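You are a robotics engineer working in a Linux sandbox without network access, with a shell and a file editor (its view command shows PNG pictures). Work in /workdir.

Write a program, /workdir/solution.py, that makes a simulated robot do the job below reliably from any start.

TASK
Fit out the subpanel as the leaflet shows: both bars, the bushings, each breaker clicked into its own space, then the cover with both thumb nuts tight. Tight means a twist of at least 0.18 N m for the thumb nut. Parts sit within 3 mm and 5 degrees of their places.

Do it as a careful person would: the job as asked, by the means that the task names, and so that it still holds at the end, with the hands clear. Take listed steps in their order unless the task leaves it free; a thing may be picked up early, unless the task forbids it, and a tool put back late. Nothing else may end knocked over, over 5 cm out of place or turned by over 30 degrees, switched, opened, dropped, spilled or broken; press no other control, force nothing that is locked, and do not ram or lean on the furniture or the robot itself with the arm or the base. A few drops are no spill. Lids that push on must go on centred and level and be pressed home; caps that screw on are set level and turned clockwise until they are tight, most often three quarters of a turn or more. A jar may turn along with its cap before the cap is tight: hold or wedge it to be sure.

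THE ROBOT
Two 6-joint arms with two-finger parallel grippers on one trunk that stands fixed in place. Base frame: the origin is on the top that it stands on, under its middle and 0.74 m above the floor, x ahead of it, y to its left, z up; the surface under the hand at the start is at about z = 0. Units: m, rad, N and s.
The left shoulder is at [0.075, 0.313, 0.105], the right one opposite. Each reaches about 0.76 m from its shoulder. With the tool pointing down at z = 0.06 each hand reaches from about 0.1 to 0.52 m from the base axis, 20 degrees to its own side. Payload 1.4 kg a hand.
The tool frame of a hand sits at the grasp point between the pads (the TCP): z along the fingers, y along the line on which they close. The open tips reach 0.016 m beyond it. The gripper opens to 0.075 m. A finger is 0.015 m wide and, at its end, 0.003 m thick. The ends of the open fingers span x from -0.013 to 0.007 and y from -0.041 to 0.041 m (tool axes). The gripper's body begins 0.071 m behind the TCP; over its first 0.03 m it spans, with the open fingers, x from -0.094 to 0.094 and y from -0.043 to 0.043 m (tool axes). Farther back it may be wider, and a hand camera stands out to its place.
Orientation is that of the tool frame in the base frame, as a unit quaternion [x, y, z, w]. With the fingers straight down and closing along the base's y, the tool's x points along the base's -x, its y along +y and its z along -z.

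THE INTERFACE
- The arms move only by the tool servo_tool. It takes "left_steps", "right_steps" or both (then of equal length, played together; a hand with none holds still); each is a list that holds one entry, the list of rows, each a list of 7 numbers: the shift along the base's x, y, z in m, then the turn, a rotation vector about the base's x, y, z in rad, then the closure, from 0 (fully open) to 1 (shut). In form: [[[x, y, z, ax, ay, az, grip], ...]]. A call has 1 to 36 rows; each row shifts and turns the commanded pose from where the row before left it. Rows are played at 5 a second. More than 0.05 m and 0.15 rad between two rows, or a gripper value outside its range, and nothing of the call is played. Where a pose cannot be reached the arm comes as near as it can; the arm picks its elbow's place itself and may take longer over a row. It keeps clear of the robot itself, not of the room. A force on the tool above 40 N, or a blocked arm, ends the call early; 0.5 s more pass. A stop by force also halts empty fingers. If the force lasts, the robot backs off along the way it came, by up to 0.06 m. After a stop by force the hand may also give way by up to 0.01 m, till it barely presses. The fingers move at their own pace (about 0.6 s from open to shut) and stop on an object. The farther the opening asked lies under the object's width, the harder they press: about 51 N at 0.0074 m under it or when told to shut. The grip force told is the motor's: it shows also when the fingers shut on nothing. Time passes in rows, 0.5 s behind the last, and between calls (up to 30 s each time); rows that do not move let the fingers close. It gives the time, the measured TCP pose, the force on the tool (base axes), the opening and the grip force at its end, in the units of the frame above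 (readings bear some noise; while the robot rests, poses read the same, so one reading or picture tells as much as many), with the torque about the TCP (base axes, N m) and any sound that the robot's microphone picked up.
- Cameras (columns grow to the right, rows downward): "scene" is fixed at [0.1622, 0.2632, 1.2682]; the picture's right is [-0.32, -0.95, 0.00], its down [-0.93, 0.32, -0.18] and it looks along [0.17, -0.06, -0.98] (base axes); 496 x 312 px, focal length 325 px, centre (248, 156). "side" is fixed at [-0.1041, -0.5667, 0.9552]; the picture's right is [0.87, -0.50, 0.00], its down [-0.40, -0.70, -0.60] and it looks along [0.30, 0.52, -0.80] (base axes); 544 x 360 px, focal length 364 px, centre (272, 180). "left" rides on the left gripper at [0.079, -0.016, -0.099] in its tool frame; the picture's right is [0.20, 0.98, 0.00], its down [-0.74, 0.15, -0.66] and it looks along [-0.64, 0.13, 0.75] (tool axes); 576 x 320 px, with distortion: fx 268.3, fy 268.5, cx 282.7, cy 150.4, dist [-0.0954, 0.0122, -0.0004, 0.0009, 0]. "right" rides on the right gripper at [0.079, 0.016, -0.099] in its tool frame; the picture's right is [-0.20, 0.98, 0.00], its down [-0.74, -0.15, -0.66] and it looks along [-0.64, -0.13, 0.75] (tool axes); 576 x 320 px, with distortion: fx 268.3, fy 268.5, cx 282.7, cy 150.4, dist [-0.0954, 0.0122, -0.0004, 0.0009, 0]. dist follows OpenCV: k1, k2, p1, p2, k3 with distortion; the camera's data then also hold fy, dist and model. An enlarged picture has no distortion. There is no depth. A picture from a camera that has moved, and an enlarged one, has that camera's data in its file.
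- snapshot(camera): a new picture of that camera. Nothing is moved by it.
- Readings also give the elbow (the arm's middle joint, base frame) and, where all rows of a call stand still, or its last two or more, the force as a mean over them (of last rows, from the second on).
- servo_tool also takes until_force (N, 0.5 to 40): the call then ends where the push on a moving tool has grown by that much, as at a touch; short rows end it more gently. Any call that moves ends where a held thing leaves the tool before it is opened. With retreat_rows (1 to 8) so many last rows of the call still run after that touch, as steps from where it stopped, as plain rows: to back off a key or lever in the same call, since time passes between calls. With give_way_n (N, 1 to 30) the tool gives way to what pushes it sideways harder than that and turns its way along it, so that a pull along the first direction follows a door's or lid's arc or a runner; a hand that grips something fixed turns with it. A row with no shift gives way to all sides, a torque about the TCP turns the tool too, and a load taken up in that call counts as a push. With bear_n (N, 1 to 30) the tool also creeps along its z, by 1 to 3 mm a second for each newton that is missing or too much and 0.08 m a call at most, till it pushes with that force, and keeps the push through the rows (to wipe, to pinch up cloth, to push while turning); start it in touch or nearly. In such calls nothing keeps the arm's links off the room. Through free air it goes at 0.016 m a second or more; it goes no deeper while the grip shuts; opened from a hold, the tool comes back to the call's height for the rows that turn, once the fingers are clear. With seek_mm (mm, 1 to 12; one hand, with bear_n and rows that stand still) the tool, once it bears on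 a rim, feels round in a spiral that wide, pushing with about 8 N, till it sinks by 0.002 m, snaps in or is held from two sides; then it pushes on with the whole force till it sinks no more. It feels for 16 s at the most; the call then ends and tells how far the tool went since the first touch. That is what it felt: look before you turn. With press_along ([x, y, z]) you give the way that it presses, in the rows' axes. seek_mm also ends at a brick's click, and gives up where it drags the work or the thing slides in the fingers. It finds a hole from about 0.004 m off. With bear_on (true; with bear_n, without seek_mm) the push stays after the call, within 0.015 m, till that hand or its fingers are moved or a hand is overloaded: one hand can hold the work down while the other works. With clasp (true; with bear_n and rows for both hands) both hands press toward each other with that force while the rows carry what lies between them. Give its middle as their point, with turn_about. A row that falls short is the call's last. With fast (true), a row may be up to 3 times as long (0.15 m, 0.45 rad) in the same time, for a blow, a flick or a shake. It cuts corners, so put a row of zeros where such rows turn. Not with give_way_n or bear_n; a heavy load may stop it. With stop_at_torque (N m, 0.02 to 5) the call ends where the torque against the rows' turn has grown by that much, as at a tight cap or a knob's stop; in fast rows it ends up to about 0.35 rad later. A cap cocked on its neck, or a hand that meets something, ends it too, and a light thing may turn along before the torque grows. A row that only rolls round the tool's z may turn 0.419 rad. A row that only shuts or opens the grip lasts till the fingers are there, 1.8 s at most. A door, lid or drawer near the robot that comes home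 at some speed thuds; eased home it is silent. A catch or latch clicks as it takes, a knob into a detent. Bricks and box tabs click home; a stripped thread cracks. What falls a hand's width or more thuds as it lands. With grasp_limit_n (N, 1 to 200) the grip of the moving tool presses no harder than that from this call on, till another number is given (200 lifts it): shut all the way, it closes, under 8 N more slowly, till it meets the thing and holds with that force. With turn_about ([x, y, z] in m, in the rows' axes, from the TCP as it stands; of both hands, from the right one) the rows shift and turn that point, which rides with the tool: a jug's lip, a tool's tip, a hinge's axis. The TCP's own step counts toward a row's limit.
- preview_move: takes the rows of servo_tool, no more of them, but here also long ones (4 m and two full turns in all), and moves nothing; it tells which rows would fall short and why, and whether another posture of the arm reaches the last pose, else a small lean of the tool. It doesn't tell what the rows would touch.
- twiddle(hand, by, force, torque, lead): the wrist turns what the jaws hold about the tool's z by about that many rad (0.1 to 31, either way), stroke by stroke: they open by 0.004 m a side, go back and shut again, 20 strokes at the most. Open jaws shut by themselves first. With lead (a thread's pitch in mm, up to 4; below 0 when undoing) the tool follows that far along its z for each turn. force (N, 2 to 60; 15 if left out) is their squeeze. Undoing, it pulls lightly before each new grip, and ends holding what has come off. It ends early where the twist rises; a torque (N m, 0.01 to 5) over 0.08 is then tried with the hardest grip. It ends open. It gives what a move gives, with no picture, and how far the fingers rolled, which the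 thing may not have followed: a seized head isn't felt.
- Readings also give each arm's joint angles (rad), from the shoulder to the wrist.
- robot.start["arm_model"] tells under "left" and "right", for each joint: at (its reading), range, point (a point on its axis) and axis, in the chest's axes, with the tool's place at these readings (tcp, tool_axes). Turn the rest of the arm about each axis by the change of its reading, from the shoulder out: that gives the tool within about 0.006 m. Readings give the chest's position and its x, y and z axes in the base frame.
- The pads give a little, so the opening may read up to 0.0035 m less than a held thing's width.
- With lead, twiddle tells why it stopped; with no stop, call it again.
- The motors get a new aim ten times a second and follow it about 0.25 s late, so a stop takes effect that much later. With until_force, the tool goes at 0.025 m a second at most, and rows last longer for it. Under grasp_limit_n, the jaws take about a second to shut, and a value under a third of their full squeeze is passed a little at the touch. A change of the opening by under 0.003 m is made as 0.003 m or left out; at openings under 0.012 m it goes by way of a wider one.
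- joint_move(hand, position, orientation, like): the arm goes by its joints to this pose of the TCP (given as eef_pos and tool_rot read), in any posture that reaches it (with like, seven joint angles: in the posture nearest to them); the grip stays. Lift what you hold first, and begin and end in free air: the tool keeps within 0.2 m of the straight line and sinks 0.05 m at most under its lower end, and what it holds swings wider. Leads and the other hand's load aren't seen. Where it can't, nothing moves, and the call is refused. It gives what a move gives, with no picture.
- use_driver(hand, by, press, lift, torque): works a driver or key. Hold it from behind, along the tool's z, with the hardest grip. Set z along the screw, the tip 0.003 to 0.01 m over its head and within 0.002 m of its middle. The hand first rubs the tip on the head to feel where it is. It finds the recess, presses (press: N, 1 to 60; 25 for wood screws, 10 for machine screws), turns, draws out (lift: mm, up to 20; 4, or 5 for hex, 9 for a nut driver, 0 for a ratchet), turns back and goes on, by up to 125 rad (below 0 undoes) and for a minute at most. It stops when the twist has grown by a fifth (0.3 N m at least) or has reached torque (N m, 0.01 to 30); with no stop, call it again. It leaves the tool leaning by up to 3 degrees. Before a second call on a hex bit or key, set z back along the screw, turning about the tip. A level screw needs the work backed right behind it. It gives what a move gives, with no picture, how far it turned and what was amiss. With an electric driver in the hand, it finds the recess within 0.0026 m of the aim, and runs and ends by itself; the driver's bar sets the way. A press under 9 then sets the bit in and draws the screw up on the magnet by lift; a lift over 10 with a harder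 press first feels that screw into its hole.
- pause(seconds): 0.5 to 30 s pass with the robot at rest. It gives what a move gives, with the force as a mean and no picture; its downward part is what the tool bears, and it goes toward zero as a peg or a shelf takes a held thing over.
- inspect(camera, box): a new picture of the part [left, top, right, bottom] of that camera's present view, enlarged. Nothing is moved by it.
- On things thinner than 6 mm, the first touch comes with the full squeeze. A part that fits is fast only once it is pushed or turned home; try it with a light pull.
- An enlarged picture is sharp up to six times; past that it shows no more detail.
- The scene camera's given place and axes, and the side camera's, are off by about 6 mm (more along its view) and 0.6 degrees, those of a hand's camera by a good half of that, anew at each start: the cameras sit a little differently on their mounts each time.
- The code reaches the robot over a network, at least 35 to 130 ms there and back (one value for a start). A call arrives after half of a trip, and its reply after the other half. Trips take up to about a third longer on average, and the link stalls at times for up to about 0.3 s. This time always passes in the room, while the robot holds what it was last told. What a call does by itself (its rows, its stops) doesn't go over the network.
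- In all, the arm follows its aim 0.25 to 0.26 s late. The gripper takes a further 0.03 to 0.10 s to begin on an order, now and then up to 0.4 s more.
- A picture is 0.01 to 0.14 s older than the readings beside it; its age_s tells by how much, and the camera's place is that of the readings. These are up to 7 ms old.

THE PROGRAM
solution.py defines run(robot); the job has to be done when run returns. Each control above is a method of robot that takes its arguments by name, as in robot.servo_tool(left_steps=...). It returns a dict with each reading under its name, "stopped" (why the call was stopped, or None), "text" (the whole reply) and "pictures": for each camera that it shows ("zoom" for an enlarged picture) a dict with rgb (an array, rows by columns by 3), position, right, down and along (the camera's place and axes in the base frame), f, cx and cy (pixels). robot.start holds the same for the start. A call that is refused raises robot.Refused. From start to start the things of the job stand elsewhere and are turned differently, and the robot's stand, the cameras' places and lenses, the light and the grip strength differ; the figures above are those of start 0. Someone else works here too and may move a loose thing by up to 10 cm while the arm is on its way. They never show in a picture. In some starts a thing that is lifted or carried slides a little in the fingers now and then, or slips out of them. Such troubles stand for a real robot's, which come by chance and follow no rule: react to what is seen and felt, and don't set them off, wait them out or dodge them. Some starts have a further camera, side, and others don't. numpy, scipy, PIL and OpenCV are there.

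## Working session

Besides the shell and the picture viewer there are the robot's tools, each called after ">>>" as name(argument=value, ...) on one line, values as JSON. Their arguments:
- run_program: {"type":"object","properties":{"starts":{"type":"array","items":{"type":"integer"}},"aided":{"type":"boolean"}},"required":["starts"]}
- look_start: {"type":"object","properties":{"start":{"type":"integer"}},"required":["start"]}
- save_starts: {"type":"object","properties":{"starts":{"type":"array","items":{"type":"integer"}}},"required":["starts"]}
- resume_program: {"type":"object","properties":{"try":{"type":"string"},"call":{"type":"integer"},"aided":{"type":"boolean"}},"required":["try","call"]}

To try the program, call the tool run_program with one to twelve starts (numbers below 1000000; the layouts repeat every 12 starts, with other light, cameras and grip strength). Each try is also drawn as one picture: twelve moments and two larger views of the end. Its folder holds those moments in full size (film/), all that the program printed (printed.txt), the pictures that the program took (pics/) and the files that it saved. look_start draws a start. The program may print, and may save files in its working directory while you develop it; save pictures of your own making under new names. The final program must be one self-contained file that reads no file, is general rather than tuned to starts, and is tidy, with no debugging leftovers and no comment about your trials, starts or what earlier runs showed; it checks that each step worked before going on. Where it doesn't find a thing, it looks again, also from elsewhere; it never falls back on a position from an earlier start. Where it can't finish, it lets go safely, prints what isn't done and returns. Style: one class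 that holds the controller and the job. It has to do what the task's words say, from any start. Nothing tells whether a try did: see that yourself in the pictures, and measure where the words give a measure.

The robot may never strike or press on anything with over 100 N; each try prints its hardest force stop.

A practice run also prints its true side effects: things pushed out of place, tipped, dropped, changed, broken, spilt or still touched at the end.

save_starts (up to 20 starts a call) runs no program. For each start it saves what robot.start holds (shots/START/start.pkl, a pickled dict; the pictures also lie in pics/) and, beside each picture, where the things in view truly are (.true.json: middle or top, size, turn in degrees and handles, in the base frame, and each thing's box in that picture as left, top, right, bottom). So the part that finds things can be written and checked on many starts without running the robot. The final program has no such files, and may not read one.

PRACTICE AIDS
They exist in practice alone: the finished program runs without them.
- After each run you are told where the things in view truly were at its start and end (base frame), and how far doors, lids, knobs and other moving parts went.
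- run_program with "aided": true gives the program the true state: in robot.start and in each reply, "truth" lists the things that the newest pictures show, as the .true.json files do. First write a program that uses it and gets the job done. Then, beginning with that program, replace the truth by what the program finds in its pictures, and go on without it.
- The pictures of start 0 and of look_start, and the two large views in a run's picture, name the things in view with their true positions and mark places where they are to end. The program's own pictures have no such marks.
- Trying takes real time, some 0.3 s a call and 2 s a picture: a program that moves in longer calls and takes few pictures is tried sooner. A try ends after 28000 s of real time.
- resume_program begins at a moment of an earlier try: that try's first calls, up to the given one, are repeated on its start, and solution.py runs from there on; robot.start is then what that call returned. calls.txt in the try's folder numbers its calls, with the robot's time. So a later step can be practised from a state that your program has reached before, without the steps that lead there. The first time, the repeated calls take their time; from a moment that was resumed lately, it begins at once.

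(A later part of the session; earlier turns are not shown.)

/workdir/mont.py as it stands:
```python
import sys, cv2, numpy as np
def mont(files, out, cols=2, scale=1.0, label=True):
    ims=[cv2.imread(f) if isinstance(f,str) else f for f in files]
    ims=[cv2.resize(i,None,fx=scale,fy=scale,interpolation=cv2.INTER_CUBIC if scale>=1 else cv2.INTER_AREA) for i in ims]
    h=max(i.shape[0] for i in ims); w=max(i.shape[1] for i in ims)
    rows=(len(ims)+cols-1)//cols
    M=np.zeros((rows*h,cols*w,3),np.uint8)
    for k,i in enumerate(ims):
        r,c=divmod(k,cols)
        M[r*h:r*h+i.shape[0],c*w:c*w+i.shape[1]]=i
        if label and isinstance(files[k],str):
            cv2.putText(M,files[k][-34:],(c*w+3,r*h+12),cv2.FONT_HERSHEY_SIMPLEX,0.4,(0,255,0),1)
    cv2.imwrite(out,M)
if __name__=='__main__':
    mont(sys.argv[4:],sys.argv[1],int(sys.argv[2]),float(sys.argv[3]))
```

```bash
cd /workdir/dev; sed -n 270,326p ../src/h_job.py; grep -n "" ../runs/048_start1000/log.txt | grep -E "STEP|TROUBLE|ADOPT|DROP|FAILED|SAB|TAKE" | tail -40 | cut -c1-190
```

```text
        L = np.kron(np.eye(2), self.tool(a)[:3, :3]) @ lever(apply(thing.T, s.centre) - [0, 0, 0.01])
        still, slid = (track(v, thing.kind, place, H @ self.P @ H.T + spread(*[0.2] * 6) + L @ doubt @ L.T)
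                       for doubt in (0 * SLIDE, SLIDE))
        if slid.match > still.match + 0.1 and slid.count > 0.5 * still.count:
            if not close:
                return self.look_at_load(a)
            self.hand_over(thing, a, slid.T, spread(*[0.2] * 6))
            self.loosen(thing, spread(1.5, 0.2, 1.5, 0.5, 3, 0.5))
        self.observe(v, thing)
        if distance(thing.T, before)[1] > 25:
            raise RuntimeError(f"the {thing.kind.name} sits otherwise in the fingers")

    @staticmethod
    def distrust(thing):
        """Have a held thing put down, looked at and picked up anew before it is fitted."""
        thing.grasp = NS(**{**vars(thing.grasp), "fitting": np.inf})

    def let_go(self, a, grasp):
        self.set_fingers(a, grasp.opening)
        self.rise(a)

    def releases(self, a, places, slack, banned):
        """The tool poses that set the thing in a hand down at places most easily, and their costs."""
        grasps, thing = self.tipped([self.present_grasp(a.held)], TIPS + (36, -36)), a.held
        costs = self.strain(a, thing, places, grasps, slack=slack, banned=banned) + [g.cost for g in grasps]
        if not np.isfinite(costs.min()):
            raise RuntimeError(f"there is no room to put the {thing.kind.name} down")
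        tools = places @ np.array([g.G for g in grasps])[costs.argmin(1)]
        return shifted(tools, -apply(tools @ thing.T, thing.kind.shape.corners)[..., 2].min(1)[:, None] * UP), costs.min(1)

    def put_down(self, a, place):
        """Set the thing in a hand down on the table."""
        thing, T = a.held, self.releases(a, place[None], 1.0, self.banned)[0][0]
        self.banned.append((a, T))
        self.hover(a, T)
        self.look(a)
        self.look_at_load(a)
        T, stand = self.releases(a, place[None], 2.0, self.banned[:-1])[0][0], STAND * (thing.kind.name == "cover")
        if self.room_round(thing, [place])[0] < 3 * MM:
            raise RuntimeError(f"something lies where the {thing.kind.name} was to go")
        self.settle(a, shifted(T, (stand + 0.010) * UP), 2.0 * MM, 2)
        self.settle(a, shifted(T, (stand + 0.003) * UP), 1.2 * MM, 2)
        self.glide(a, shifted(T, -1.0 * MM * UP), 0.02, until_force=10)
        self.banned.pop()
        doubt = 1.5 + distance(self.place_of(thing), place)[1] / 8
        self.hand_over(thing, None, settled(thing.kind, self.place_of(thing)), lying_spread(thing.kind, doubt, 1.3 * doubt))
        self.let_go(a, thing.grasp)

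    def set_aside(self, a):
        """Put the thing in a hand down wherever it goes most easily."""
        spots, costs = self.free_spots(a.held)
        near = np.argsort(costs + np.abs(norm(spots - a.plate[:3, 3], axis=1) - 0.3))[:12]
        places = np.array([shifted(rz(yaw) @ rest, spots[i]) for i in near for rest in a.held.kind.rests for yaw in range(0, 360, 30)])
        height = apply(places, a.held.kind.shape.corners)[..., 2].max(1)
        blocked = 100 * (self.room_round(a.held, places) < 0.01)
        self.put_down(a, places[(self.releases(a, places, 0.0, self.banned)[1] + 20 * height + blocked).argmin()])

972: 557   777 TAKE yellow breaker right axis 0  lean 42 [319 -701 12]
1003: 574   805 TAKE yellow breaker right axis 0  lean 12 [340 -677 0]
1051: 602   839 STEP fitting the white breaker
1062: 612   843 TAKE white breaker right axis 0  lean 30 [159 -646 12]
1093: 631   875 TAKE white breaker right axis 0  lean 6 [239 -637 0]
1114: 641   897 DROP sabotage white breaker in box at [-86 44 171]
1117: 643   899 !! TROUBLE fitting the white breaker RuntimeError('sabotage')
1162: 686   946 TAKE white breaker right axis 2 odd lean 46 [319 -846 12]
1192: 707   985 TAKE white breaker right axis 0  lean 36 [292 -691 12]
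1223: 727  1013 TAKE white breaker right axis 0  lean 6 [240 -637 0]
1270: 754  1043 STEP fitting the blue breaker
1279: 764  1047 TAKE blue breaker right axis 0  lean 42 [421 -459 12]
1310: 783  1080 TAKE blue breaker right axis 0  lean 6 [440 -397 0]
1352: 808  1111 STEP fitting the yellow breaker
1360: 818  1116 TAKE yellow breaker right axis 0  lean 30 [217 -465 13]
1389: 838  1147 TAKE yellow breaker right axis 0  lean 12 [241 -558 0]
1433: 864  1178 STEP fitting the yellow breaker
1440: 874  1185 TAKE yellow breaker right axis 2 odd lean 39 [145 -832 12]
1468: 895  1219 TAKE yellow breaker right axis 0  lean 42 [166 -769 12]
1495: 913  1248 TAKE yellow breaker right axis 0  lean 6 [220 -616 0]
1539: 939  1278 STEP fitting the white breaker
1557: 956  1298   ADOPT white breaker [212 -370 87] up [-0.2 -1.0 -0.0] score 1.13
1558: 956  1298 TAKE white breaker right axis 0  lean 16 [212 -370 87]
1568: 960  1307 TAKE white breaker right axis 2 odd lean 10 [223 -366 80]
1583: 971  1326 !! TROUBLE fitting the white breaker RuntimeError('the fingers did not close on the white breaker')
1602: 988  1345   ADOPT white breaker [211 -370 87] up [-0.2 -1.0 -0.0] score 1.09
1603: 988  1345 TAKE white breaker right axis 0  lean 16 [211 -370 87]
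1613: 992  1354 TAKE white breaker right axis 0  lean 10 [223 -367 80]
1627:1001  1365 !! TROUBLE fitting the white breaker RuntimeError('the fingers did not close on the white breaker')
1646:1018  1387   ADOPT white breaker [211 -371 88] up [-0.2 -1.0 -0.0] score 1.12
1647:1018  1387 TAKE white breaker right axis 0  lean 17 [211 -371 88]
1657:1022  1397 TAKE white breaker right axis 0  lean 11 [222 -366 81]
1671:1031  1411 !! TROUBLE fitting the white breaker RuntimeError('the fingers did not close on the white breaker')
1690:1048  1432   ADOPT white breaker [215 -368 77] up [-0.1 -1.0 0.2] score 0.99
1691:1048  1432 TAKE white breaker right axis 2 odd lean 13 [215 -368 77]
1702:1052  1446 TAKE white breaker right axis 0  lean 15 [219 -376 81]
1713:1056  1453 TAKE white breaker right axis 0  lean 15 [218 -376 80]
1727:1065  1464 !! TROUBLE fitting the white breaker RuntimeError('the fingers did not close on the white breaker')
1728:1065  1464 == MARK FAILED fitting the white breaker real 1717 cpu 276 pics 477 rss 807
1729:1065  1464 STEP withdrawing
```

```bash
cd /workdir/dev; cat ../src/d_find.py
```

```text
# ---------------------------------------------------------------- finding things on the table

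# Logarithms of brightness, red / green and blue / green against the wood: mean, then spread.
TONES = [("wood", (0.0, 0.0, 0.0), (0.05, 0.015, 0.033)), ("wood", (-0.15, 0.02, -0.04), (0.13, 0.022, 0.045)),
         ("dark", (-0.70, -0.02, 0.08), (0.20, 0.04, 0.07)), ("grey", (-0.06, -0.05, 0.10), (0.17, 0.025, 0.04)),
         ("white", (0.17, -0.04, 0.08), (0.10, 0.03, 0.05)), ("red", (-0.70, 0.70, 0.0), (0.25, 0.20, 0.10)),
         ("orange", (-0.25, 0.32, -0.50), (0.20, 0.08, 0.16)), ("yellow", (0.0, 0.03, -0.72), (0.22, 0.06, 0.20)),
         ("blue", (-0.35, -0.32, 0.46), (0.22, 0.12, 0.14)), ("brass", (-0.32, 0.15, -0.50), (0.22, 0.05, 0.15)),
         ("brown", (-0.22, 0.11, -0.21), (0.20, 0.035, 0.06))]
ALIKE = [("grey", "white"), ("yellow", "brass")]


def bare_wood(v, tone):
    """The tone that the bare table has across a picture."""
    small = tone[2::4, 2::4]
    uv = np.stack(np.meshgrid(np.arange(small.shape[1]), np.arange(small.shape[0])), -1) * 4.0 + 2
    place = on_level(v, uv, 0.0)
    table = (v.blind[2::4, 2::4] == 0) & (np.abs(place[..., 0] - 0.3) < 0.36) & (np.abs(place[..., 1]) < 0.95)
    if table.sum() < 100:
        table[:] = True
    warmth = small[..., 1] - small[..., 2]
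    light = table & (small[..., 0] > np.percentile(small[table][:, 0], 80) - 0.4)
    near = light & (warmth >= np.percentile(warmth[light], 50))
    wood = np.zeros_like(small) + np.median(small[near], 0)
    span = float(np.sqrt(table.sum()))
    for blur, width in ((span / 4, 2.0), (span / 7, 1.5), (span / 12, 1.2), (span / 20, 1.0)):
        off = (small - wood) / width
        near = (v.blind[2::4, 2::4] == 0) & (np.abs(off) < [0.15, 0.04, 0.08]).all(-1) & (off[..., 2] - off[..., 1] < 0.06 / width)
        near = near.astype(np.float32) * np.where(table, 1, 0.3).astype(np.float32)
        wood += (cv2.GaussianBlur((small - wood) * near[..., None], (0, 0), blur)
                 / (cv2.GaussianBlur(near, (0, 0), blur)[..., None] + 0.05))
    return cv2.resize(wood, tone.shape[1::-1])


def read_colours(v):
    """For each colour and pixel, how strongly the pixel speaks for it (1) or against it (-1)."""
    logs = np.log(cv2.GaussianBlur(v.rgb.astype(np.float32), (0, 0), 0.8) + 4)
    tone = np.dstack([logs[..., 1], logs[..., 0] - logs[..., 1], logs[..., 2] - logs[..., 1]])
    tone -= bare_wood(v, tone)
    like = np.zeros((len(COLOURS),) + tone.shape[:2], np.float32)
    for colour, mean, width in TONES:
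        far = sum(((tone[..., k] - mean[k]) / width[k]) ** 2 for k in range(3))
        like[COLOURS.index(colour)] += (1 + far / 8) ** -5.5 / np.prod(width) ** 0.5
    like /= like.sum(0) + 1e-9
    for pair in ALIKE:
        both = [COLOURS.index(c) for c in pair]
        like[both] = like[both].sum(0)
    like[COLOURS.index("any")] = 1 - like[0]
    v.odds = (like - like[0]) * (v.blind == 0)
    v.odds[0] = -v.odds[COLOURS.index("any")]
    change = (cv2.Sobel(v.grey, cv2.CV_32F, 1, 0) ** 2 + cv2.Sobel(v.grey, cv2.CV_32F, 0, 1) ** 2).sum(2) / 64
    v.sharp = change / (change + 100)


def blot(v, bodies, grow=0):
    """Take convex bodies out of a picture."""
    mask = np.zeros_like(v.blind)
    for body in bodies:
        paint(mask, v, body)
    mask = cv2.dilate(mask, np.ones((2 * grow + 1,) * 2, np.uint8))
    v.blind |= mask
    for maps in [v.odds] * (v.odds is not None) + list(v.strokes.values()):
        maps[:, mask > 0] = 0


def solids_of(thing):
    return [apply(thing.T, solid) for solid in thing.kind.shape.solids]


def facing_spots(v, s, T, most=150):
    """Places, colours and shares of the points on a shape's near faces."""
    rays = apply(inv(T), v.T[:3, 3]) - s.spot
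    slant = (rays * s.facing).sum(1) / norm(rays, axis=1)
    area, i = telling_areas(s, T) * slant, np.flatnonzero(slant > 0.05)
    i = i[np.argsort((i * 0.618034) % 1)[:most]]
    return apply(T, s.spot[i]), s.tint[i], area[i] / area[i].sum()


def around(v, k, T):
    """Points on the table just outside a thing's outline."""
    outline = cv2.convexHull(pixels(v, apply(T, k.shape.corners)).astype(np.float32))[:, 0]
    outline = np.vstack([outline, outline[:1]])
    length = np.r_[0, np.cumsum(norm(np.diff(outline, axis=0), axis=1))]
    at = np.linspace(0, length[-1], 40, endpoint=False)
    points = on_level(v, np.c_[np.interp(at, length, outline[:, 0]), np.interp(at, length, outline[:, 1])], 0.0)
    along = np.roll(points, -1, 0) - np.roll(points, 1, 0)
    out = np.cross(along, UP) / (norm(along, axis=1)[:, None] + 1e-9)
    return points + out * np.sign(((points - points.mean(0)) * out).sum()) * (3 * MM + 0.06 * k.size)


def colour_scores(v, k, T, shifts):
    points, tint, share = facing_spots(v, k.shape, T)
    return (lookup(v.odds, tint, pixels(v, points + shifts[:, None])) @ share
            + 0.4 * lookup(v.odds, 0, pixels(v, around(v, k, T) + shifts[:, None])).mean(1))


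def judge(v, k, T, others=()):
    """How well a thing explains the picture, by colour and edges, and how much of it shows."""
    s, eye = k.shape, apply(inv(T), v.T[:3, 3])
    area = telling_areas(s, T) * ((eye - s.spot) * s.facing).sum(1) / norm(eye - s.spot, axis=1)
    front = np.flatnonzero(area > 0)
    front = front[~hidden(s.hulls, eye, s.spot[front])]
    i = in_sight(v, s, T, s.spot, area > 0, others)
    found = NS(kind=k, T=T, shown=area[i].sum() / max(area[front].sum(), 1e-9), cap=0.0, bare=0.0, score=0.0)
    if len(i) >= 8:
        odds = lookup(v.odds, s.tint[i], pixels(v, apply(T, s.spot[i])))
        cap = s.tint[i] == COLOURS.index(k.cap or ("dark" if k.name in ("nut", "neutral bar") else k.key))
        colour, edges = odds @ area[i] / area[i].sum(), fit(v, s, T, spread(*[0.2] * 6), (2,), others).match
        found.cap = float(odds[cap].mean()) if cap.any() else 0.0
        found.bare = lookup(v.odds, 0, pixels(v, around(v, k, T))).mean()
        found.score = 0.5 * colour + 0.2 * found.cap + 0.2 * found.bare + 1.5 * edges + 0.2 * min(found.shown, 0.7)
    return found


def toggle_vote(v, s, T, others=()):
    """Between 1 and -1: whether a picture shows a breaker's dark toggle where it should be, or on the opposite side."""
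    light, levels = np.log(v.rgb.max(2) + 10.0)[None], []
    parts = [[hull for hull, solid in zip(s.hulls, s.solids) if round(solid[:, 2].max() / MM) == top] for top in (46, 60, 69)]
    for place, opposite in ((T, T @ rz(180)), (T @ rz(180), T)):
        facing = ((apply(inv(place), v.T[:3, 3]) - s.spot) * s.facing).sum(1) > 0
        points = apply(place, s.spot[in_sight(v, s, place, s.spot, facing & (s.spot[:, 2] > 61 * MM), others)])
        eye, beyond = apply(inv(opposite), v.T[:3, 3]), apply(inv(opposite), 2 * points - v.T[:3, 3])
        body, cap, toggle = (hidden(hulls, eye, beyond) for hulls in parts)
        points = points[~toggle & (cap | ~body)]
        if len(points) < 3:
            return 0.0
        levels.append(np.median(lookup(light, 0, pixels(v, points))))
    contrast = levels[1] - levels[0]
    return float(np.sign(contrast) * np.clip(abs(contrast) / 0.4 - 0.6, 0, 1) * min(1, v.f / norm(v.T[:3, 3] - T[:3, 3]) / 2500))


def marks_vote(v, T, others=()):
    """How well a close picture shows the holes and screws of a bar on the faces that should have them, and only there."""
    vote = 0.0
    for roll, ends, middle in ((0, 1, 2), (90, -1, 2), (180, 1, -2), (270, -1, 2)):
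        face = mm(z=7.5) @ rx(roll) @ mm(z=7.6)
        for first, last, weight in ((-34, -30, ends), (30, 34, ends), (-21, 21, middle)):
            points = apply(face, np.array([(x, y, 0) for x in np.arange(first, last, 0.5) for y in (-5.2, -1, 1, 5.2)]) * MM)
            ray = apply(inv(T), v.T[:3, 3]) - points.mean(0)
            facing = face[:3, 2] @ ray / norm(ray)
            shown = np.isin(np.arange(len(points)), in_sight(v, NS(hulls=[]), T, points, facing > 0.15, others)).reshape(-1, 4).all(1)
            if shown.mean() > 0.4:
                tones = lookup(v.grey[None], 0, pixels(v, apply(T, points)).reshape(-1, 4, 2)[shown])
                contrast = np.abs(tones[:, 1:3].mean(1, keepdims=True) - tones[:, ::3]).max(2).min(1)
                vote += weight * min(2 * facing, 1) * np.clip(1.5 * np.log(np.percentile(contrast, 80) / 8 + 0.01), -1, 1)
    return vote


def lying_spread(k, shift, swing):
    """The doubt (mm, degrees) about a thing that lies on the table; the cover can lie aslant on its stand."""
    return spread(shift, shift, 6, 2.5, 2.5, swing) if k.name == "cover" else spread(shift, shift, 0.2, 0.15, 0.15, swing)


def polish(v, k, T, reach, swing):
    """The best fit within some mm and degrees of a pose on the table."""
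    s, shifts = k.shape, grid(reach, reach / 4)
    blur = max(1.5, round(reach / 10 * MM * v.f / norm(v.T[:3, 3] - T[:3, 3])))
    trials = [about(apply(T, s.centre), np.r_[0, 0, 0, 0, 0, rad(a)]) @ T for a in np.linspace(-swing, swing, 5)]
    scores = np.array([0.5 * colour_scores(v, k, t, shifts) + edge_scores(v, s, t, shifts, blur=blur) * blur / 1.5 for t in trials])
    a, b = np.unravel_index(scores.argmax(), scores.shape)
    return judge(v, k, fit(v, s, shifted(trials[a], shifts[b]), lying_spread(k, 7, 8), (2 * blur + 2, blur + 2, 2)).T)


def search_at(v, k, seed, rests):
    """The best ways for a thing to lie where its main colour shows at a pixel."""
    s, tries = k.shape, []
    reach = max(0.4 * k.size, norm(s.centre - s.corners, axis=1).max() - k.size / 2) / MM
    shifts, step = grid(reach, reach / (5 if reach < 25 else 8)), 10 if k.size < 0.1 else 6
    for r in rests:
        for yaw in k.yaws(r, step):
            T = rz(yaw) @ k.rests[r]
            T = shifted(T, on_level(v, seed, 0.0) * [1, 1, 0])
            points, tint, share = facing_spots(v, s, T)
            share = share * ((tint == COLOURS.index(k.key)) + 1e-6)
            middle = share @ points / share.sum()
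            T = shifted(T, on_level(v, seed, middle[2]) - middle)
            scores = colour_scores(v, k, T, shifts)
            if k.key == "grey":
                scores += 2 * edge_scores(v, s, T, shifts)
            tries.append((scores.max(), shifted(T, shifts[scores.argmax()])))
    tries.sort(key=lambda t: -t[0])
    picked = []
    for score, T in tries:
        if score > max(0.2, 0.75 * tries[0][0]) and len(picked) < 5 and all(distance(T, o)[1] > 2.2 * step for o in picked):
            picked.append(T)
    return [polish(v, k, T, max(reach / 5, 3), step * 0.7) for T in picked]


def seeds(v, k):
    """Pixels within the arms' reach where a thing's main colour and edges are densest, the best first."""
    size = k.size * v.f / norm(v.T[:3, 3] - on_level(v, np.array(v.blind.shape[::-1]) / 2, 0.0))
    shrink = max(1, int(size / 8))
    colour, sharp = (cv2.GaussianBlur(cv2.resize(m, None, fx=1 / shrink, fy=1 / shrink, interpolation=cv2.INTER_AREA),
                                      (0, 0), size / shrink / 3.5)
                     for m in (v.odds[COLOURS.index(k.key)].clip(0, 1), v.sharp * (v.blind == 0)))
    pale = k.key == "grey"
    dense = (colour + 0.1) * sharp if pale else colour
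    rows, columns = np.nonzero((dense >= cv2.dilate(dense, np.ones((5, 5), np.uint8))) & (dense > (0.015 if pale else 0.15)))
    uv = ((np.c_[columns, rows] + 0.5) * shrink - 0.5)[np.argsort(-dense[rows, columns])]
    x, y, _ = on_level(v, uv, 0.0).T
    return uv[(x > -0.13) & (np.hypot(x - 0.06, np.abs(y) - 0.3) < 0.7 + 2 * k.size)], size


PLAUSIBLE, CERTAIN_NEAR, CERTAIN = 1.35, 1.62, 1.9


def plausible(found, cap=0.0):
    return found.score > PLAUSIBLE and found.shown > 0.35 and (found.kind.cap is None or found.cap > cap)


def find(v, kinds, most, every_rest, certain):
    """Up to so many things of these kinds, which share their main colour, and the finds that score less than certain.

    Each certain one is taken out of the picture.
    """
    things, doubtful, tried = [], [], []
    while len(things) < most and len(tried) < 2 * most + 8:
        points, size = seeds(v, kinds[0])
        fresh = [p for p in points if all(norm(p - old) > size / 4 for old in tried)]
        if not fresh:
            break
        tried.append(fresh[0])
        (x, y), r = fresh[0].astype(int), int(size) + 1
        for k in kinds:
            window = v.odds[COLOURS.index(k.cap or "any"), max(0, y - r):y + r, max(0, x - r):x + r]
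            if (window > 0.5).sum() > 0.02 * size ** 2:
                doubtful += [f for f in search_at(v, k, fresh[0], range(len(k.rests)) if every_rest else k.usual)
                             if plausible(f) and f.bare > -0.4]
        doubtful.sort(key=lambda f: -f.score)
        if doubtful and doubtful[0].score > certain:
            things.append(doubtful.pop(0))
            blot(v, solids_of(things[-1]), 2)
            doubtful = list(filter(plausible, (judge(v, f.kind, f.T) for f in doubtful)))
    return things, doubtful


# The leaflet's title and drawings: from, to across the sheet, and from, to up its slope (mm).
PRINT = np.array([(-72, 195, 270, 290), (112, 188, 195, 245), (12, 88, 188, 235), (-88, -12, 188, 235), (-200, -130, 178, 222),
                  (105, 195, 88, 135), (28, 100, 88, 140), (-85, -16, 100, 145), (-188, -112, 100, 145),
                  (55, 148, 12, 68), (-152, -50, 3, 71)])


def find_leaflet(v):
    """The leaflet, by the pattern of its print; as a list, which is empty if it is not there."""
    y, up = np.stack(np.meshgrid(np.arange(-200, 201, 20), np.arange(8, 297, 20))).reshape(2, -1, 1)
    paper = ~((y > PRINT[:, 0]) & (y < PRINT[:, 1]) & (up > PRINT[:, 2]) & (up < PRINT[:, 3])).any(1)
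    sheet = np.c_[-96 + 0.4646 * up, y, 0.8855 * up] * MM
    light = np.pad([cv2.GaussianBlur(v.grey[..., 1], (0, 0), 5), v.blind == 0], ((0, 0), (1, 1), (1, 1)))

    def likeness(T, shifts):
        uv = pixels(v, apply(T, sheet) + shifts[:, None]) + 1
        seen = lookup(light, 1, uv)
        a, b = (seen * (x - (seen * x).sum(1)[:, None] / (seen.sum(1)[:, None] + 1)) for x in (lookup(light, 0, uv), paper))
        return (a * b).sum(1) / (norm(a, axis=1) * norm(b, axis=1) + 1) * np.sqrt(seen.mean(1))

    T, shifts = np.eye(4), grid(900, 20) + [0.65, 0, 0]
    for shifts, yaws in ((shifts[np.abs(shifts[:, 0] - 0.7) < 0.22], range(-35, 36, 7)), (grid(16, 4), range(-4, 5))):
        scores = np.array([likeness(T @ rz(yaw), shifts) for yaw in yaws])
        i, j = np.unravel_index(scores.argmax(), scores.shape)
        T = shifted(T @ rz(yaws[i]), shifts[j])
    return [NS(kind=KINDS["leaflet"], T=T, score=2 + scores.max())] * int(scores.max() > 0.45)


def track(v, k, T, doubt, others=()):
    """The best fit of a thing that is expected at T, give or take a covariance."""
    s, rng, starts = k.shape, np.random.default_rng(0), [T]
    i = seen_edges(v, s, T, others)
    if len(i) < 12:
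        return fit(v, s, T, doubt, (2,), others)
    i = i[::max(1, len(i) // 120)]
    centre, root = apply(T, s.centre), np.linalg.cholesky(doubt)
    uv, n = edge_normals(v, s, T, i)
    layer = np.round(np.arctan2(n[:, 1], n[:, 0]) * 8 / np.pi).astype(int) % 8
    rates = pixel_rates(v, apply(T, s.edge[i]), centre) @ root
    wander = np.sqrt((rates ** 2).sum((1, 2)).mean())
    if wander > 1.2:
        points, tint, share = facing_spots(v, s, T, 80)
        spots, spot_rates = pixels(v, points), pixel_rates(v, points, centre) @ root
        draws, width = 1.5 * rng.normal(size=(int(min(150 * wander, 3000)), 6)), 1.5
        for blur in [b for b in (6, 3) if b < wander / 2] + [1.5, 1.5]:
            scores = lookup(strokes(v, blur), layer, uv + np.moveaxis(rates @ draws.T, -1, 0)).mean(1) * blur / 1.5
            if v.odds is not None:
                scores += 0.3 * lookup(v.odds, tint, spots + np.moveaxis(spot_rates @ draws.T, -1, 0)) @ share
            best = draws[np.argsort(0.001 * (draws ** 2).sum(1) - scores)[:20]]
            width *= 0.45
            draws = np.vstack([best, np.repeat(best, 25, 0) + width * rng.normal(size=(500, 6))])
        picked = [np.zeros(6)]
        for draw in best:
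            if len(picked) < 3 and all(np.sqrt(((rates @ (draw - old)) ** 2).sum(1).mean()) > 2.5 for old in picked):
                picked.append(draw)
        starts = [about(centre, root @ draw) @ T for draw in picked]
    fits = [fit(v, s, start, 4 * doubt, (5, 3, 2) if wander > 1.2 else (3, 2), others, T) for start in starts]
    for f in fits:
        off = apart(s, f.T, T)
        f.surprise = off @ np.linalg.solve(doubt, off)
    return max(fits, key=lambda f: f.match - 0.002 * f.surprise)


# ---------------------------------------------------------------- finding things that fell and lie anyhow

def relief(v, shapes):
    """For each pixel, the height of the surface that it should show: of the table or of shapes at their places."""
    eye, size = v.T[:3, 3], v.blind.shape[::-1]
    rays = on_level(v, np.stack(np.meshgrid(*map(np.arange, size)), -1), 0.0) - eye
    share = np.ones(v.blind.shape)
    for s, T in shapes:
        for solid, hull in zip(s.solids, s.hulls):
            uv = pixels(v, apply(T, solid)).clip(0, size).astype(int)
            window = tuple(slice(low, high + 1) for low, high in zip(uv.min(0)[::-1], uv.max(0)[::-1]))
            rate = rays[window] @ (T[:3, :3] @ hull[:, :3].T) + 1e-12
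            t = -(hull[:, :3] @ apply(inv(T), eye) + hull[:, 3]) / rate
            enter, leave = np.where(rate < 0, t, 0).max(-1), np.where(rate > 0, t, 9).min(-1)
            share[window] = np.where(enter < leave, np.minimum(enter, share[window]), share[window])
    return np.where(v.blind > 0, 1, eye[2] + share * rays[..., 2])[None]


def weigh_pixels(v, shapes, novel=None):
    """Note in a picture what may hide a thing, and how each pixel speaks for a new thing of each colour."""
    like = v.odds + (1 - v.odds[-1]) / 2
    plain = np.isin(COLOURS, ("dark", "grey", "white"))[:, None, None]
    v.heights = relief(v, shapes)
    v.heights[:, [0, -1]] = v.heights[:, :, [0, -1]] = 1
    v.evidence = 0.4 * (like + np.where(plain, 0.3, like) - 1) if novel is None else 1.5 * (like + novel - 1)


def likelihoods(views, ground, k, T, blur, count):
    """How well some pictures, and what lies beneath, speak for a thing at each of many poses."""
    s = k.shape
    e, p = (np.argsort((np.arange(len(points)) * 0.618034) % 1)[:n] for points, n in ((s.edge, count), (s.spot, count // 2)))
    edges, spots, along, skin = apply(T, s.edge[e]), apply(T, s.spot[p]), apply(T, s.edge[e] + MM * s.along[e]), apply(T, k.skin[::2])
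    above = skin[..., 2] - lookup(ground.heights, 0, pixels(ground, skin))
    total = -3 * (above < -2 * MM).mean(1) - 40 * np.maximum(above.min(1) - 3 * MM, 0)
    for v in views:
        eye = ((v.T[:3, 3] - T[:, :3, 3])[:, None] @ T[:, :3, :3])[:, 0]
        one, two = (eye @ side[e].T > (s.edge[e] * side[e]).sum(1) for side in (s.side1, s.side2))
        uv = pixels(v, edges)
        step = pixels(v, along) - uv
        layer = np.rint(np.arctan2(step[..., 0], -step[..., 1]) * 8 / np.pi).astype(int) % 8
        shown = np.where(s.rounded[e], one ^ two, one | two) & (edges[..., 2] > lookup(v.heights, 0, uv) - 2 * MM)
        lines = strokes(v, blur)
        total += 5 * (shown * ((lookup(lines, layer, uv) - lookup(lines.mean(0)[None], 0, uv)) * blur / 1.5 - 0.06)).mean(1)
        uv = pixels(v, spots)
        area = np.maximum(eye / norm(eye, axis=1)[:, None] @ s.facing[p].T, 0) * (spots[..., 2] > lookup(v.heights, 0, uv) - 2 * MM)
        total += (area * lookup(v.evidence, s.tint[p], uv) * telling_areas(s, T)[:, p]).sum(1) * 4 / s.area[p].sum()
    return total


def locate(views, shapes, k, patch, rng):
    """The pose of a thing that shows round some pixels of the first picture, however it lies on other shapes."""
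    middle, centre = on_level(views[0], patch.mean(0), 0.03), k.shape.centre
    ground = NS(T=pose(middle * [1, 1, 0] + 30 * UP) @ DOWN, f=20000, c=np.array([170, 170]), blind=np.zeros((340, 340), np.uint8))
    ground.heights = relief(ground, shapes)

    def jostled(T, shift, angle):
        R = Rotation.from_rotvec(rng.normal(size=(len(T), 3)) * np.reshape(angle, (-1, 1))).as_matrix()
        moved = T.copy()
        moved[:, :3, :3] = R @ T[:, :3, :3]
        return shifted(moved, (T - moved)[:, :3, :3] @ centre + rng.normal(size=(len(T), 3)) * shift)

    def scores(T, blur, count):
        return np.concatenate([likelihoods(views, ground, k, part, blur, count) for part in np.array_split(T, 1 + len(T) // 1500)])

    count = 40000
    T = rz(rng.uniform(0, 360, count)) @ np.array(k.rests)[rng.integers(len(k.rests), size=count)]
    T = jostled(T, 0, rng.choice([0.03, 0.25] + [1.5] * (k.name != "cover"), count))
    uv = patch.mean(0) + (patch[rng.integers(len(patch), size=count)] - patch.mean(0)) * rng.uniform(0, 1, (count, 1)) ** 2
    heights, sink = np.full((count, 1), 0.03), rng.choice([100, 100, 92, 80], count)
    for _ in range(2):
        T = shifted(T, on_level(views[0], uv, heights) - apply(T, centre[None])[:, 0])
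        skin = apply(T, k.skin[::3])
        under = np.sort(lookup(ground.heights, 0, pixels(ground, skin)) - skin[..., 2], 1)
        heights = heights + under[np.arange(count), (under.shape[1] - 1) * sink // 100, None]
    T = shifted(T, on_level(views[0], uv, heights) - apply(T, centre[None])[:, 0])
    T = T[np.argsort(-scores(T, 4, 60))[:600]]
    for keep, size, blur in ((300, 6, 4), (150, 5, 4), (80, 4, 3), (50, 3, 3), (0, 0, 0), (60, 2, 1.5), (30, 1.2, 1.5), (10, 0.7, 1.5), (1, 0.4, 1.5)):
        if not keep:
            T = np.concatenate([T, (T[:12, None] @ np.array(k.twins)).reshape(-1, 4, 4)]) if k.twins else T
            continue
        brood = 6000 // len(T) if blur > 2 else 30
        tries = np.concatenate([T[None], jostled(np.tile(T, (brood, 1, 1)), size * MM * 0.6, size * MM * 0.8 / k.radius).reshape(brood, -1, 4, 4)])
        rated = scores(tries.reshape(-1, 4, 4), blur, 100 if blur > 2 else 400).reshape(brood + 1, -1)
        T = tries[rated.argmax(0), np.arange(len(T))][np.argsort(-rated.max(0))[:keep]]
    return NS(kind=k, T=T[0], score=rated.max())
```

```bash
cd /workdir/dev; sed -n 1539,1584p ../runs/048_start1000/log.txt | cut -c1-200; grep -E "DROP|FIT " ../runs/048_start1000/log.txt | cut -c1-200 | tail -20; cat ov.py; cat rawlib.py
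```

```text
 939  1278 STEP fitting the white breaker
 940  1281   mv r 14 [-5.7 -550.3 253.2] miss [0.8 1.2 0.6][0.1 -0.6 0.1] F [-0 -1 2] gap 50.4    
 949  1281 PIC scene f 872
 949  1281   obs bo T True n909 m0.77 s0 [-0.1 -0.1 0.2][0.1 -0.3 0.1]  
 949  1281   obs co T True n1037 m0.80 s0 [-0.1 -0.1 0.2][-0.1 0.0 -0.0] j2.07 sh1.00 true-err [2 4 1] tilt 3
 949  1281   obs nu T True n101 m0.76 s0 [-0.0 -0.0 -0.0][0.0 -0.0 0.2] j2.10 sh1.00 true-err [7 3 -0] tilt 0
 950  1289   mv r 13 [262.6 -416.2 177.6] miss [-2.2 -0.6 0.4][-0.2 0.6 0.4] F [1 -0 1] gap 50.4    
 951  1290   mv r 1 [263.1 -416.1 177.4] miss [0.5 0.1 -0.3][0.3 -0.1 0.1] F [-0 0 0] gap 75.0    
 952  1290 PIC right f 228
 952  1290   obs bo T True n773 m0.84 s2 [1.4 -0.2 0.5][-0.1 -0.1 -0.1]  
 953  1294   mv r 15 [313.0 -322.0 160.6] miss [1.5 1.6 0.7][0.4 -0.6 -0.3] F [2 -1 1] gap 75.0    
 954  1294 PIC right f 228
 954  1294   obs bo T True n609 m0.76 s1 [-0.5 -0.2 -0.1][-0.3 -0.0 0.1]  
 955  1298   mv r 16 [260.8 -364.8 151.2] miss [-1.0 0.0 -0.4][-0.6 -0.2 0.1] F [-0 0 1] gap 75.0    
 956  1298 PIC right f 228
 956  1298   obs bo T True n770 m0.68 s1 [-0.4 -0.5 -0.2][0.0 -0.1 -0.2]  
 956  1298   obs co T None n335 m0.90 s0 [0.3 0.0 -0.3][0.0 -0.2 -0.0] j1.84 sh0.29 true-err [2 4 1] tilt 3
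 956  1298   LOCATE white breaker score 1.13 [-4 -73 86] up [-0.2 -1.0 -0.0] true-err [-25 -83 39] tilt 0 cpu 4
 956  1298   ADOPT white breaker [212 -370 87] up [-0.2 -1.0 -0.0] score 1.13
 956  1298 TAKE white breaker right axis 0  lean 16 [212 -370 87]
 957  1305   mv r 1 [261.1 -364.8 151.2] miss [-0.3 -0.1 0.2][-0.1 -0.2 0.2] F [1 0 1] gap 50.1    
 958  1307   mv r 9 [270.3 -379.0 140.4] miss [0.6 -0.6 -0.1][0.1 -0.1 0.6] F [-2 1 -2] gap 50.1    
 959  1307 PIC right f 228
 959  1307   obs bo T True n604 m0.74 s2 [-1.0 0.1 0.2][0.1 0.1 -0.2]  
 959  1307   obs whbr T True n293 m0.69 s38 [12.4 10.1 -3.7][-0.1 -6.5 -0.6]  true-err [-19 -78 38] tilt 0
 959  1307   obs co T None n141 m0.85 s1 [1.0 -0.3 -0.5][-0.0 -0.2 -0.1] j1.78 sh0.12 true-err [1 4 1] tilt 3
 960  1307 PIC right f 521
 960  1307   obs whbr T True n288 m0.64 s18 [6.2 -0.1 -3.0][-5.9 -3.8 -0.7]  true-err [-13 -78 36] tilt 0
 960  1307   REPLAN
 960  1307 TAKE white breaker right axis 2 odd lean 10 [223 -366 80]
 961  1316   mv r 17 [246.4 -350.5 146.1] miss [-0.7 1.6 0.2][0.3 -0.2 -0.1] F [0 1 1] gap 50.1    
 962  1317   mv r 1 [246.2 -350.3 146.1] miss [-0.2 0.3 0.0][-0.1 -0.1 -0.1] F [1 0 2] gap 71.1    
 963  1317 PIC right f 228
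 963  1317   obs bo T True n472 m0.75 s1 [0.5 -0.6 0.0][-0.1 -0.2 -0.0]  
 963  1317   obs whbr T True n259 m0.39 s7 [0.3 -0.8 1.9][-5.5 0.1 -0.4]  true-err [-13 -79 36] tilt 0
 964  1317 PIC right f 474
 964  1317   obs whbr T True n259 m0.32 s8 [-0.1 0.3 2.2][-2.6 0.2 0.0]  true-err [-13 -79 37] tilt 0
 965  1319   mv r 2 [248.9 -349.8 123.0] miss [-0.6 1.6 -0.2][-0.2 -0.0 -0.0] F [0 -1 1] gap 75.0  {'until_force': 22}  
 966  1320   mv r 2 [250.8 -353.1 107.2] miss [-0.3 -2.1 0.0][-0.3 0.1 -0.6] F [-0 0 1] gap 75.0  {'until_force': 20}  
 967  1321   mv r 1 [251.4 -351.2 107.3] miss [0.3 0.1 0.1][-0.1 -0.1 0.1] F [0 -1 1] gap 75.0  {'until_force': 20}  
 968  1322   mv r 1 [251.3 -351.0 101.2] miss [-0.4 0.3 0.0][-0.1 -0.1 0.1] F [1 -1 1] gap 75.0    
 969  1323   mv r 1 [252.1 -351.6 100.9] miss [0.8 -0.8 -0.4][0.3 0.1 -0.2] F [-0 1 -1] gap 0.0    
 970  1324   mv r 1 [252.3 -351.4 101.1] miss [0.2 0.2 0.2][0.1 0.1 0.2] F [-0 0 -1] gap 71.1    
 971  1326   mv r 3 [249.2 -352.7 145.9] miss [1.0 -1.3 -0.1][-0.3 -0.2 -0.3] F [-0 2 -2] gap 71.1    
 971  1326 !! TROUBLE fitting the white breaker RuntimeError('the fingers did not close on the white breaker')
 971  1326 RECOVER
 501   709 DROP sabotage orange breaker in box at [27 33 166]
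 535   762   FIT lined [0.2 -0.7 14.7] [-0.1 -0.1 0.1]
 541   768   FIT entered [-0.4 -0.1 0.1] [-0.2 -0.1 -0.1]
 547   772   FIT sits True [-0.3 0.1 -0.3] [0.3 0.3 -0.0]
 588   827   FIT lined [0.6 0.0 14.9] [-0.2 -0.2 0.1]
 594   832   FIT entered [-0.5 -0.7 0.6] [-0.2 0.0 0.1]
 602   839   FIT sits True [-0.3 0.0 -0.5] [0.1 0.2 0.0]
 641   897 DROP sabotage white breaker in box at [-86 44 171]
 742  1033   FIT lined [0.2 0.3 14.3] [-0.0 -0.0 -0.1]
 748  1038   FIT entered [0.1 -0.4 0.2] [-0.3 -0.1 0.0]
 754  1043   FIT sits True [-0.2 0.0 -0.5] [-0.1 0.3 -0.0]
 800  1104   FIT lined [0.4 0.8 14.4] [0.1 -0.1 -0.2]
 802  1106   FIT entered [0.2 -0.4 -0.6] [-0.1 -0.2 -0.1]
 808  1111   FIT sits True [-0.4 0.2 -0.7] [0.3 0.5 -0.0]
 851  1167   FIT lined [0.7 0.2 15.4] [0.1 -0.2 0.3]
 857  1172   FIT entered [-0.7 0.1 0.6] [-0.1 0.1 0.0]
 864  1178   FIT sits True [-0.3 0.1 -0.4] [0.1 0.2 -0.1]
 927  1267   FIT lined [0.4 -0.3 14.7] [-0.2 -0.2 0.2]
 933  1273   FIT entered [0.6 -0.6 -0.4] [-0.2 -0.0 0.0]
 939  1278   FIT sits True [-0.2 0.1 -0.5] [0.2 0.2 -0.0]
import sys,glob; sys.path.insert(0,'/workdir'); import mont,cv2
# usage: ov.py run:call,call run:call ... [cols scale]
fs=[]; rest=[]
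for a in sys.argv[1:]:
    if ':' in a:
        r,cs=a.split(':'); n,s=r.split('_'); fs+=[cv2.imread(f'/workdir/runs/{int(n):03d}_start{s}/ov/{c}.jpg') for c in cs.split(',')]
    else: rest.append(float(a))
mont.mont([f for f in fs if f is not None],'/workdir/v/a.png',int(rest[0]) if rest else 2,rest[1] if len(rest)>1 else 0.8)
import sys,glob; sys.path.insert(0,'/workdir'); sys.path.insert(0,'/workdir/dev')
exec(open('/workdir/dev/core.py').read()); exec(open('/workdir/dev/harness.py').read())
import mont
def raw(path):
    d=_U(open(path,'rb')).load(); v=view(dict(rgb=cv2.imdecode(d['jpg'],1),f=d['f'],cx=d['c'][0]+.5,cy=d['c'][1]+.5),d['T']); v.blind=cv2.imdecode(d['blind'],0); v.d=NS(**d); return v
def draw(v,items,scale=1,col=(0,255,0)):
    im=cv2.resize(v.rgb[...,::-1],None,fx=scale,fy=scale,interpolation=cv2.INTER_CUBIC)
    for s,T in items:
        for u in pixels(v,apply(T,s.edge[seen_edges(v,s,T)])): cv2.circle(im,tuple(np.round(((u+.5)*scale-.5)*8).astype(int)),5,col,-1,cv2.LINE_AA,3)
    return im
class _R:
    Refused=KeyError; truth=None; calls=0
def state(run,call=None):
    n,s=run.split('_'); ps=sorted(glob.glob(f'/workdir/runs/{int(n):03d}_start{s}/state_*.pkl'),key=lambda p:int(p.split('_')[-1][:-4]))
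    if call=='all': return [int(p.split('_')[-1][:-4]) for p in ps]
    F=Fitter.__new__(Fitter); F.__dict__.update(_U(open([p for p in ps if p.endswith(f'_{call}.pkl')][0],'rb')).load()); F.robot=_R(); return F
def pic(run,call):
    n,s=run.split('_'); return raw(f'/workdir/runs/{int(n):03d}_start{s}/raw/{call}.pkl')
def moves(run):
    n,s=run.split('_'); f=open(f'/workdir/runs/{int(n):03d}_start{s}/moves.pkl','rb'); calls=[int(l.split()[0]) for l in open(f'/workdir/runs/{int(n):03d}_start{s}/log.txt') if '   mv ' in l]
    return {c:NS(**dict(zip('name r0 P read force stop o'.split(),pickle.load(f)))) for c in calls}
def why(F,a,Q,gap,skip=None,lim=0.012):
    frames,b=links(a.base,Q),F.other(a); local,needs=hand_points(a.name,gap); points,bodies=apply(frames[6],local),capsules(frames); o={'leeway':F.leeway(a,Q,gap,F.parking(b))}
    if a.held and a.held is not skip:
        skin=apply(a.held.T,a.held.kind.skin); S=apply(frames[6],skin); points,needs=np.concatenate([points,S],1),np.r_[needs,0.02*norm(skin,axis=1)]
    o['table']=3*(points[...,2]-needs).min(1); o['slats']=(F.over_slats(points)-needs).min(1)
    for i,(s,T,e) in enumerate(F.obstacles(skip)):
        nm=next((k.name for k in KINDS.values() if k.shape is s),'foot')+str(i); o[nm]=clearance([(s,T,e)],points,needs,0.025)
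        if o[nm][0]<lim: d=clearance([(s,T,e)],points[0][:,None],np.zeros(1),0.03); j=d.argmin(); print('   ',nm,'nearest tool point',_f(apply(inv(frames[6][0]),points[0,j])/MM,0),'at %.1f'%(d[j]/MM),'in thing',_f(apply(inv(T),points[0,j])/MM,0))
    return {k:_f(v/MM) for k,v in o.items() if v.min()<lim}
```

```bash
cd /workdir/dev; python3 ov.py 48_1000:949,952,956,959 2 0.8; ls ../runs/048_start1000/ov | sort -n | tr '\n' ' ' | tail -c 500; grep -n -i "white" ../runs/048_start1000/log.txt | head -40 | cut -c1-170
```

```text
g 830.jpg 832.jpg 833.jpg 840.jpg 841.jpg 847.jpg 849.jpg 852.jpg 864.jpg 874.jpg 877.jpg 878.jpg 887.jpg 889.jpg 890.jpg 898.jpg 899.jpg 905.jpg 907.jpg 908.jpg 915.jpg 916.jpg 922.jpg 924.jpg 928.jpg 939.jpg 949.jpg 952.jpg 954.jpg 956.jpg 959.jpg 960.jpg 963.jpg 964.jpg 981.jpg 984.jpg 986.jpg 988.jpg 991.jpg 992.jpg 994.jpg 995.jpg 1011.jpg 1014.jpg 1016.jpg 1018.jpg 1021.jpg 1022.jpg 1024.jpg 1025.jpg 1041.jpg 1044.jpg 1046.jpg 1048.jpg 1051.jpg 1052.jpg 1055.jpg 1056.jpg 1058.jpg 1059.jpg 11:   9     0   ADOPT white breaker [321 -836 12] up [-0.0 -1.0 0.0] score 2.25
13:   9     0   ADOPT white breaker [163 -637 12] up [-0.0 -1.0 0.0] score 2.09
1051: 602   839 STEP fitting the white breaker
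1062: 612   843 TAKE white breaker right axis 0  lean 30 [159 -646 12]
1093: 631   875 TAKE white breaker right axis 0  lean 6 [239 -637 0]
1114: 641   897 DROP sabotage white breaker in box at [-86 44 171]
1117: 643   899 !! TROUBLE fitting the white breaker RuntimeError('sabotage')
1162: 686   946 TAKE white breaker right axis 2 odd lean 46 [319 -846 12]
1192: 707   985 TAKE white breaker right axis 0  lean 36 [292 -691 12]
1223: 727  1013 TAKE white breaker right axis 0  lean 6 [240 -637 0]
1269: 754  1043 == MARK done fitting the white breaker real 1246 cpu 194 pics 346 rss 807
1539: 939  1278 STEP fitting the white breaker
1556: 956  1298   LOCATE white breaker score 1.13 [-4 -73 86] up [-0.2 -1.0 -0.0] true-err [-25 -83 39] tilt 0 cpu 4
1557: 956  1298   ADOPT white breaker [212 -370 87] up [-0.2 -1.0 -0.0] score 1.13
1558: 956  1298 TAKE white breaker right axis 0  lean 16 [212 -370 87]
1568: 960  1307 TAKE white breaker right axis 2 odd lean 10 [223 -366 80]
1583: 971  1326 !! TROUBLE fitting the white breaker RuntimeError('the fingers did not close on the white breaker')
1601: 988  1345   LOCATE white breaker score 1.09 [-4 -73 86] up [-0.2 -1.0 -0.0] true-err [-26 -83 39] tilt 0 cpu 5
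1602: 988  1345   ADOPT white breaker [211 -370 87] up [-0.2 -1.0 -0.0] score 1.09
1603: 988  1345 TAKE white breaker right axis 0  lean 16 [211 -370 87]
1613: 992  1354 TAKE white breaker right axis 0  lean 10 [223 -367 80]
1627:1001  1365 !! TROUBLE fitting the white breaker RuntimeError('the fingers did not close on the white breaker')
1645:1018  1387   LOCATE white breaker score 1.12 [-4 -73 87] up [-0.2 -1.0 -0.0] true-err [-26 -84 40] tilt 0 cpu 5
1646:1018  1387   ADOPT white breaker [211 -371 88] up [-0.2 -1.0 -0.0] score 1.12
1647:1018  1387 TAKE white breaker right axis 0  lean 17 [211 -371 88]
1657:1022  1397 TAKE white breaker right axis 0  lean 11 [222 -366 81]
1671:1031  1411 !! TROUBLE fitting the white breaker RuntimeError('the fingers did not close on the white breaker')
1689:1048  1432   LOCATE white breaker score 0.99 [-0 -72 84] up [-0.1 -1.0 0.2] true-err [-23 -82 37] tilt 0 cpu 5
1690:1048  1432   ADOPT white breaker [215 -368 77] up [-0.1 -1.0 0.2] score 0.99
1691:1048  1432 TAKE white breaker right axis 2 odd lean 13 [215 -368 77]
1700:1052  1446   FLIP white breaker
1702:1052  1446 TAKE white breaker right axis 0  lean 15 [219 -376 81]
1711:1056  1453   FLIP white breaker
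1713:1056  1453 TAKE white breaker right axis 0  lean 15 [218 -376 80]
1727:1065  1464 !! TROUBLE fitting the white breaker RuntimeError('the fingers did not close on the white breaker')
1728:1065  1464 == MARK FAILED fitting the white breaker real 1717 cpu 276 pics 477 rss 807
```

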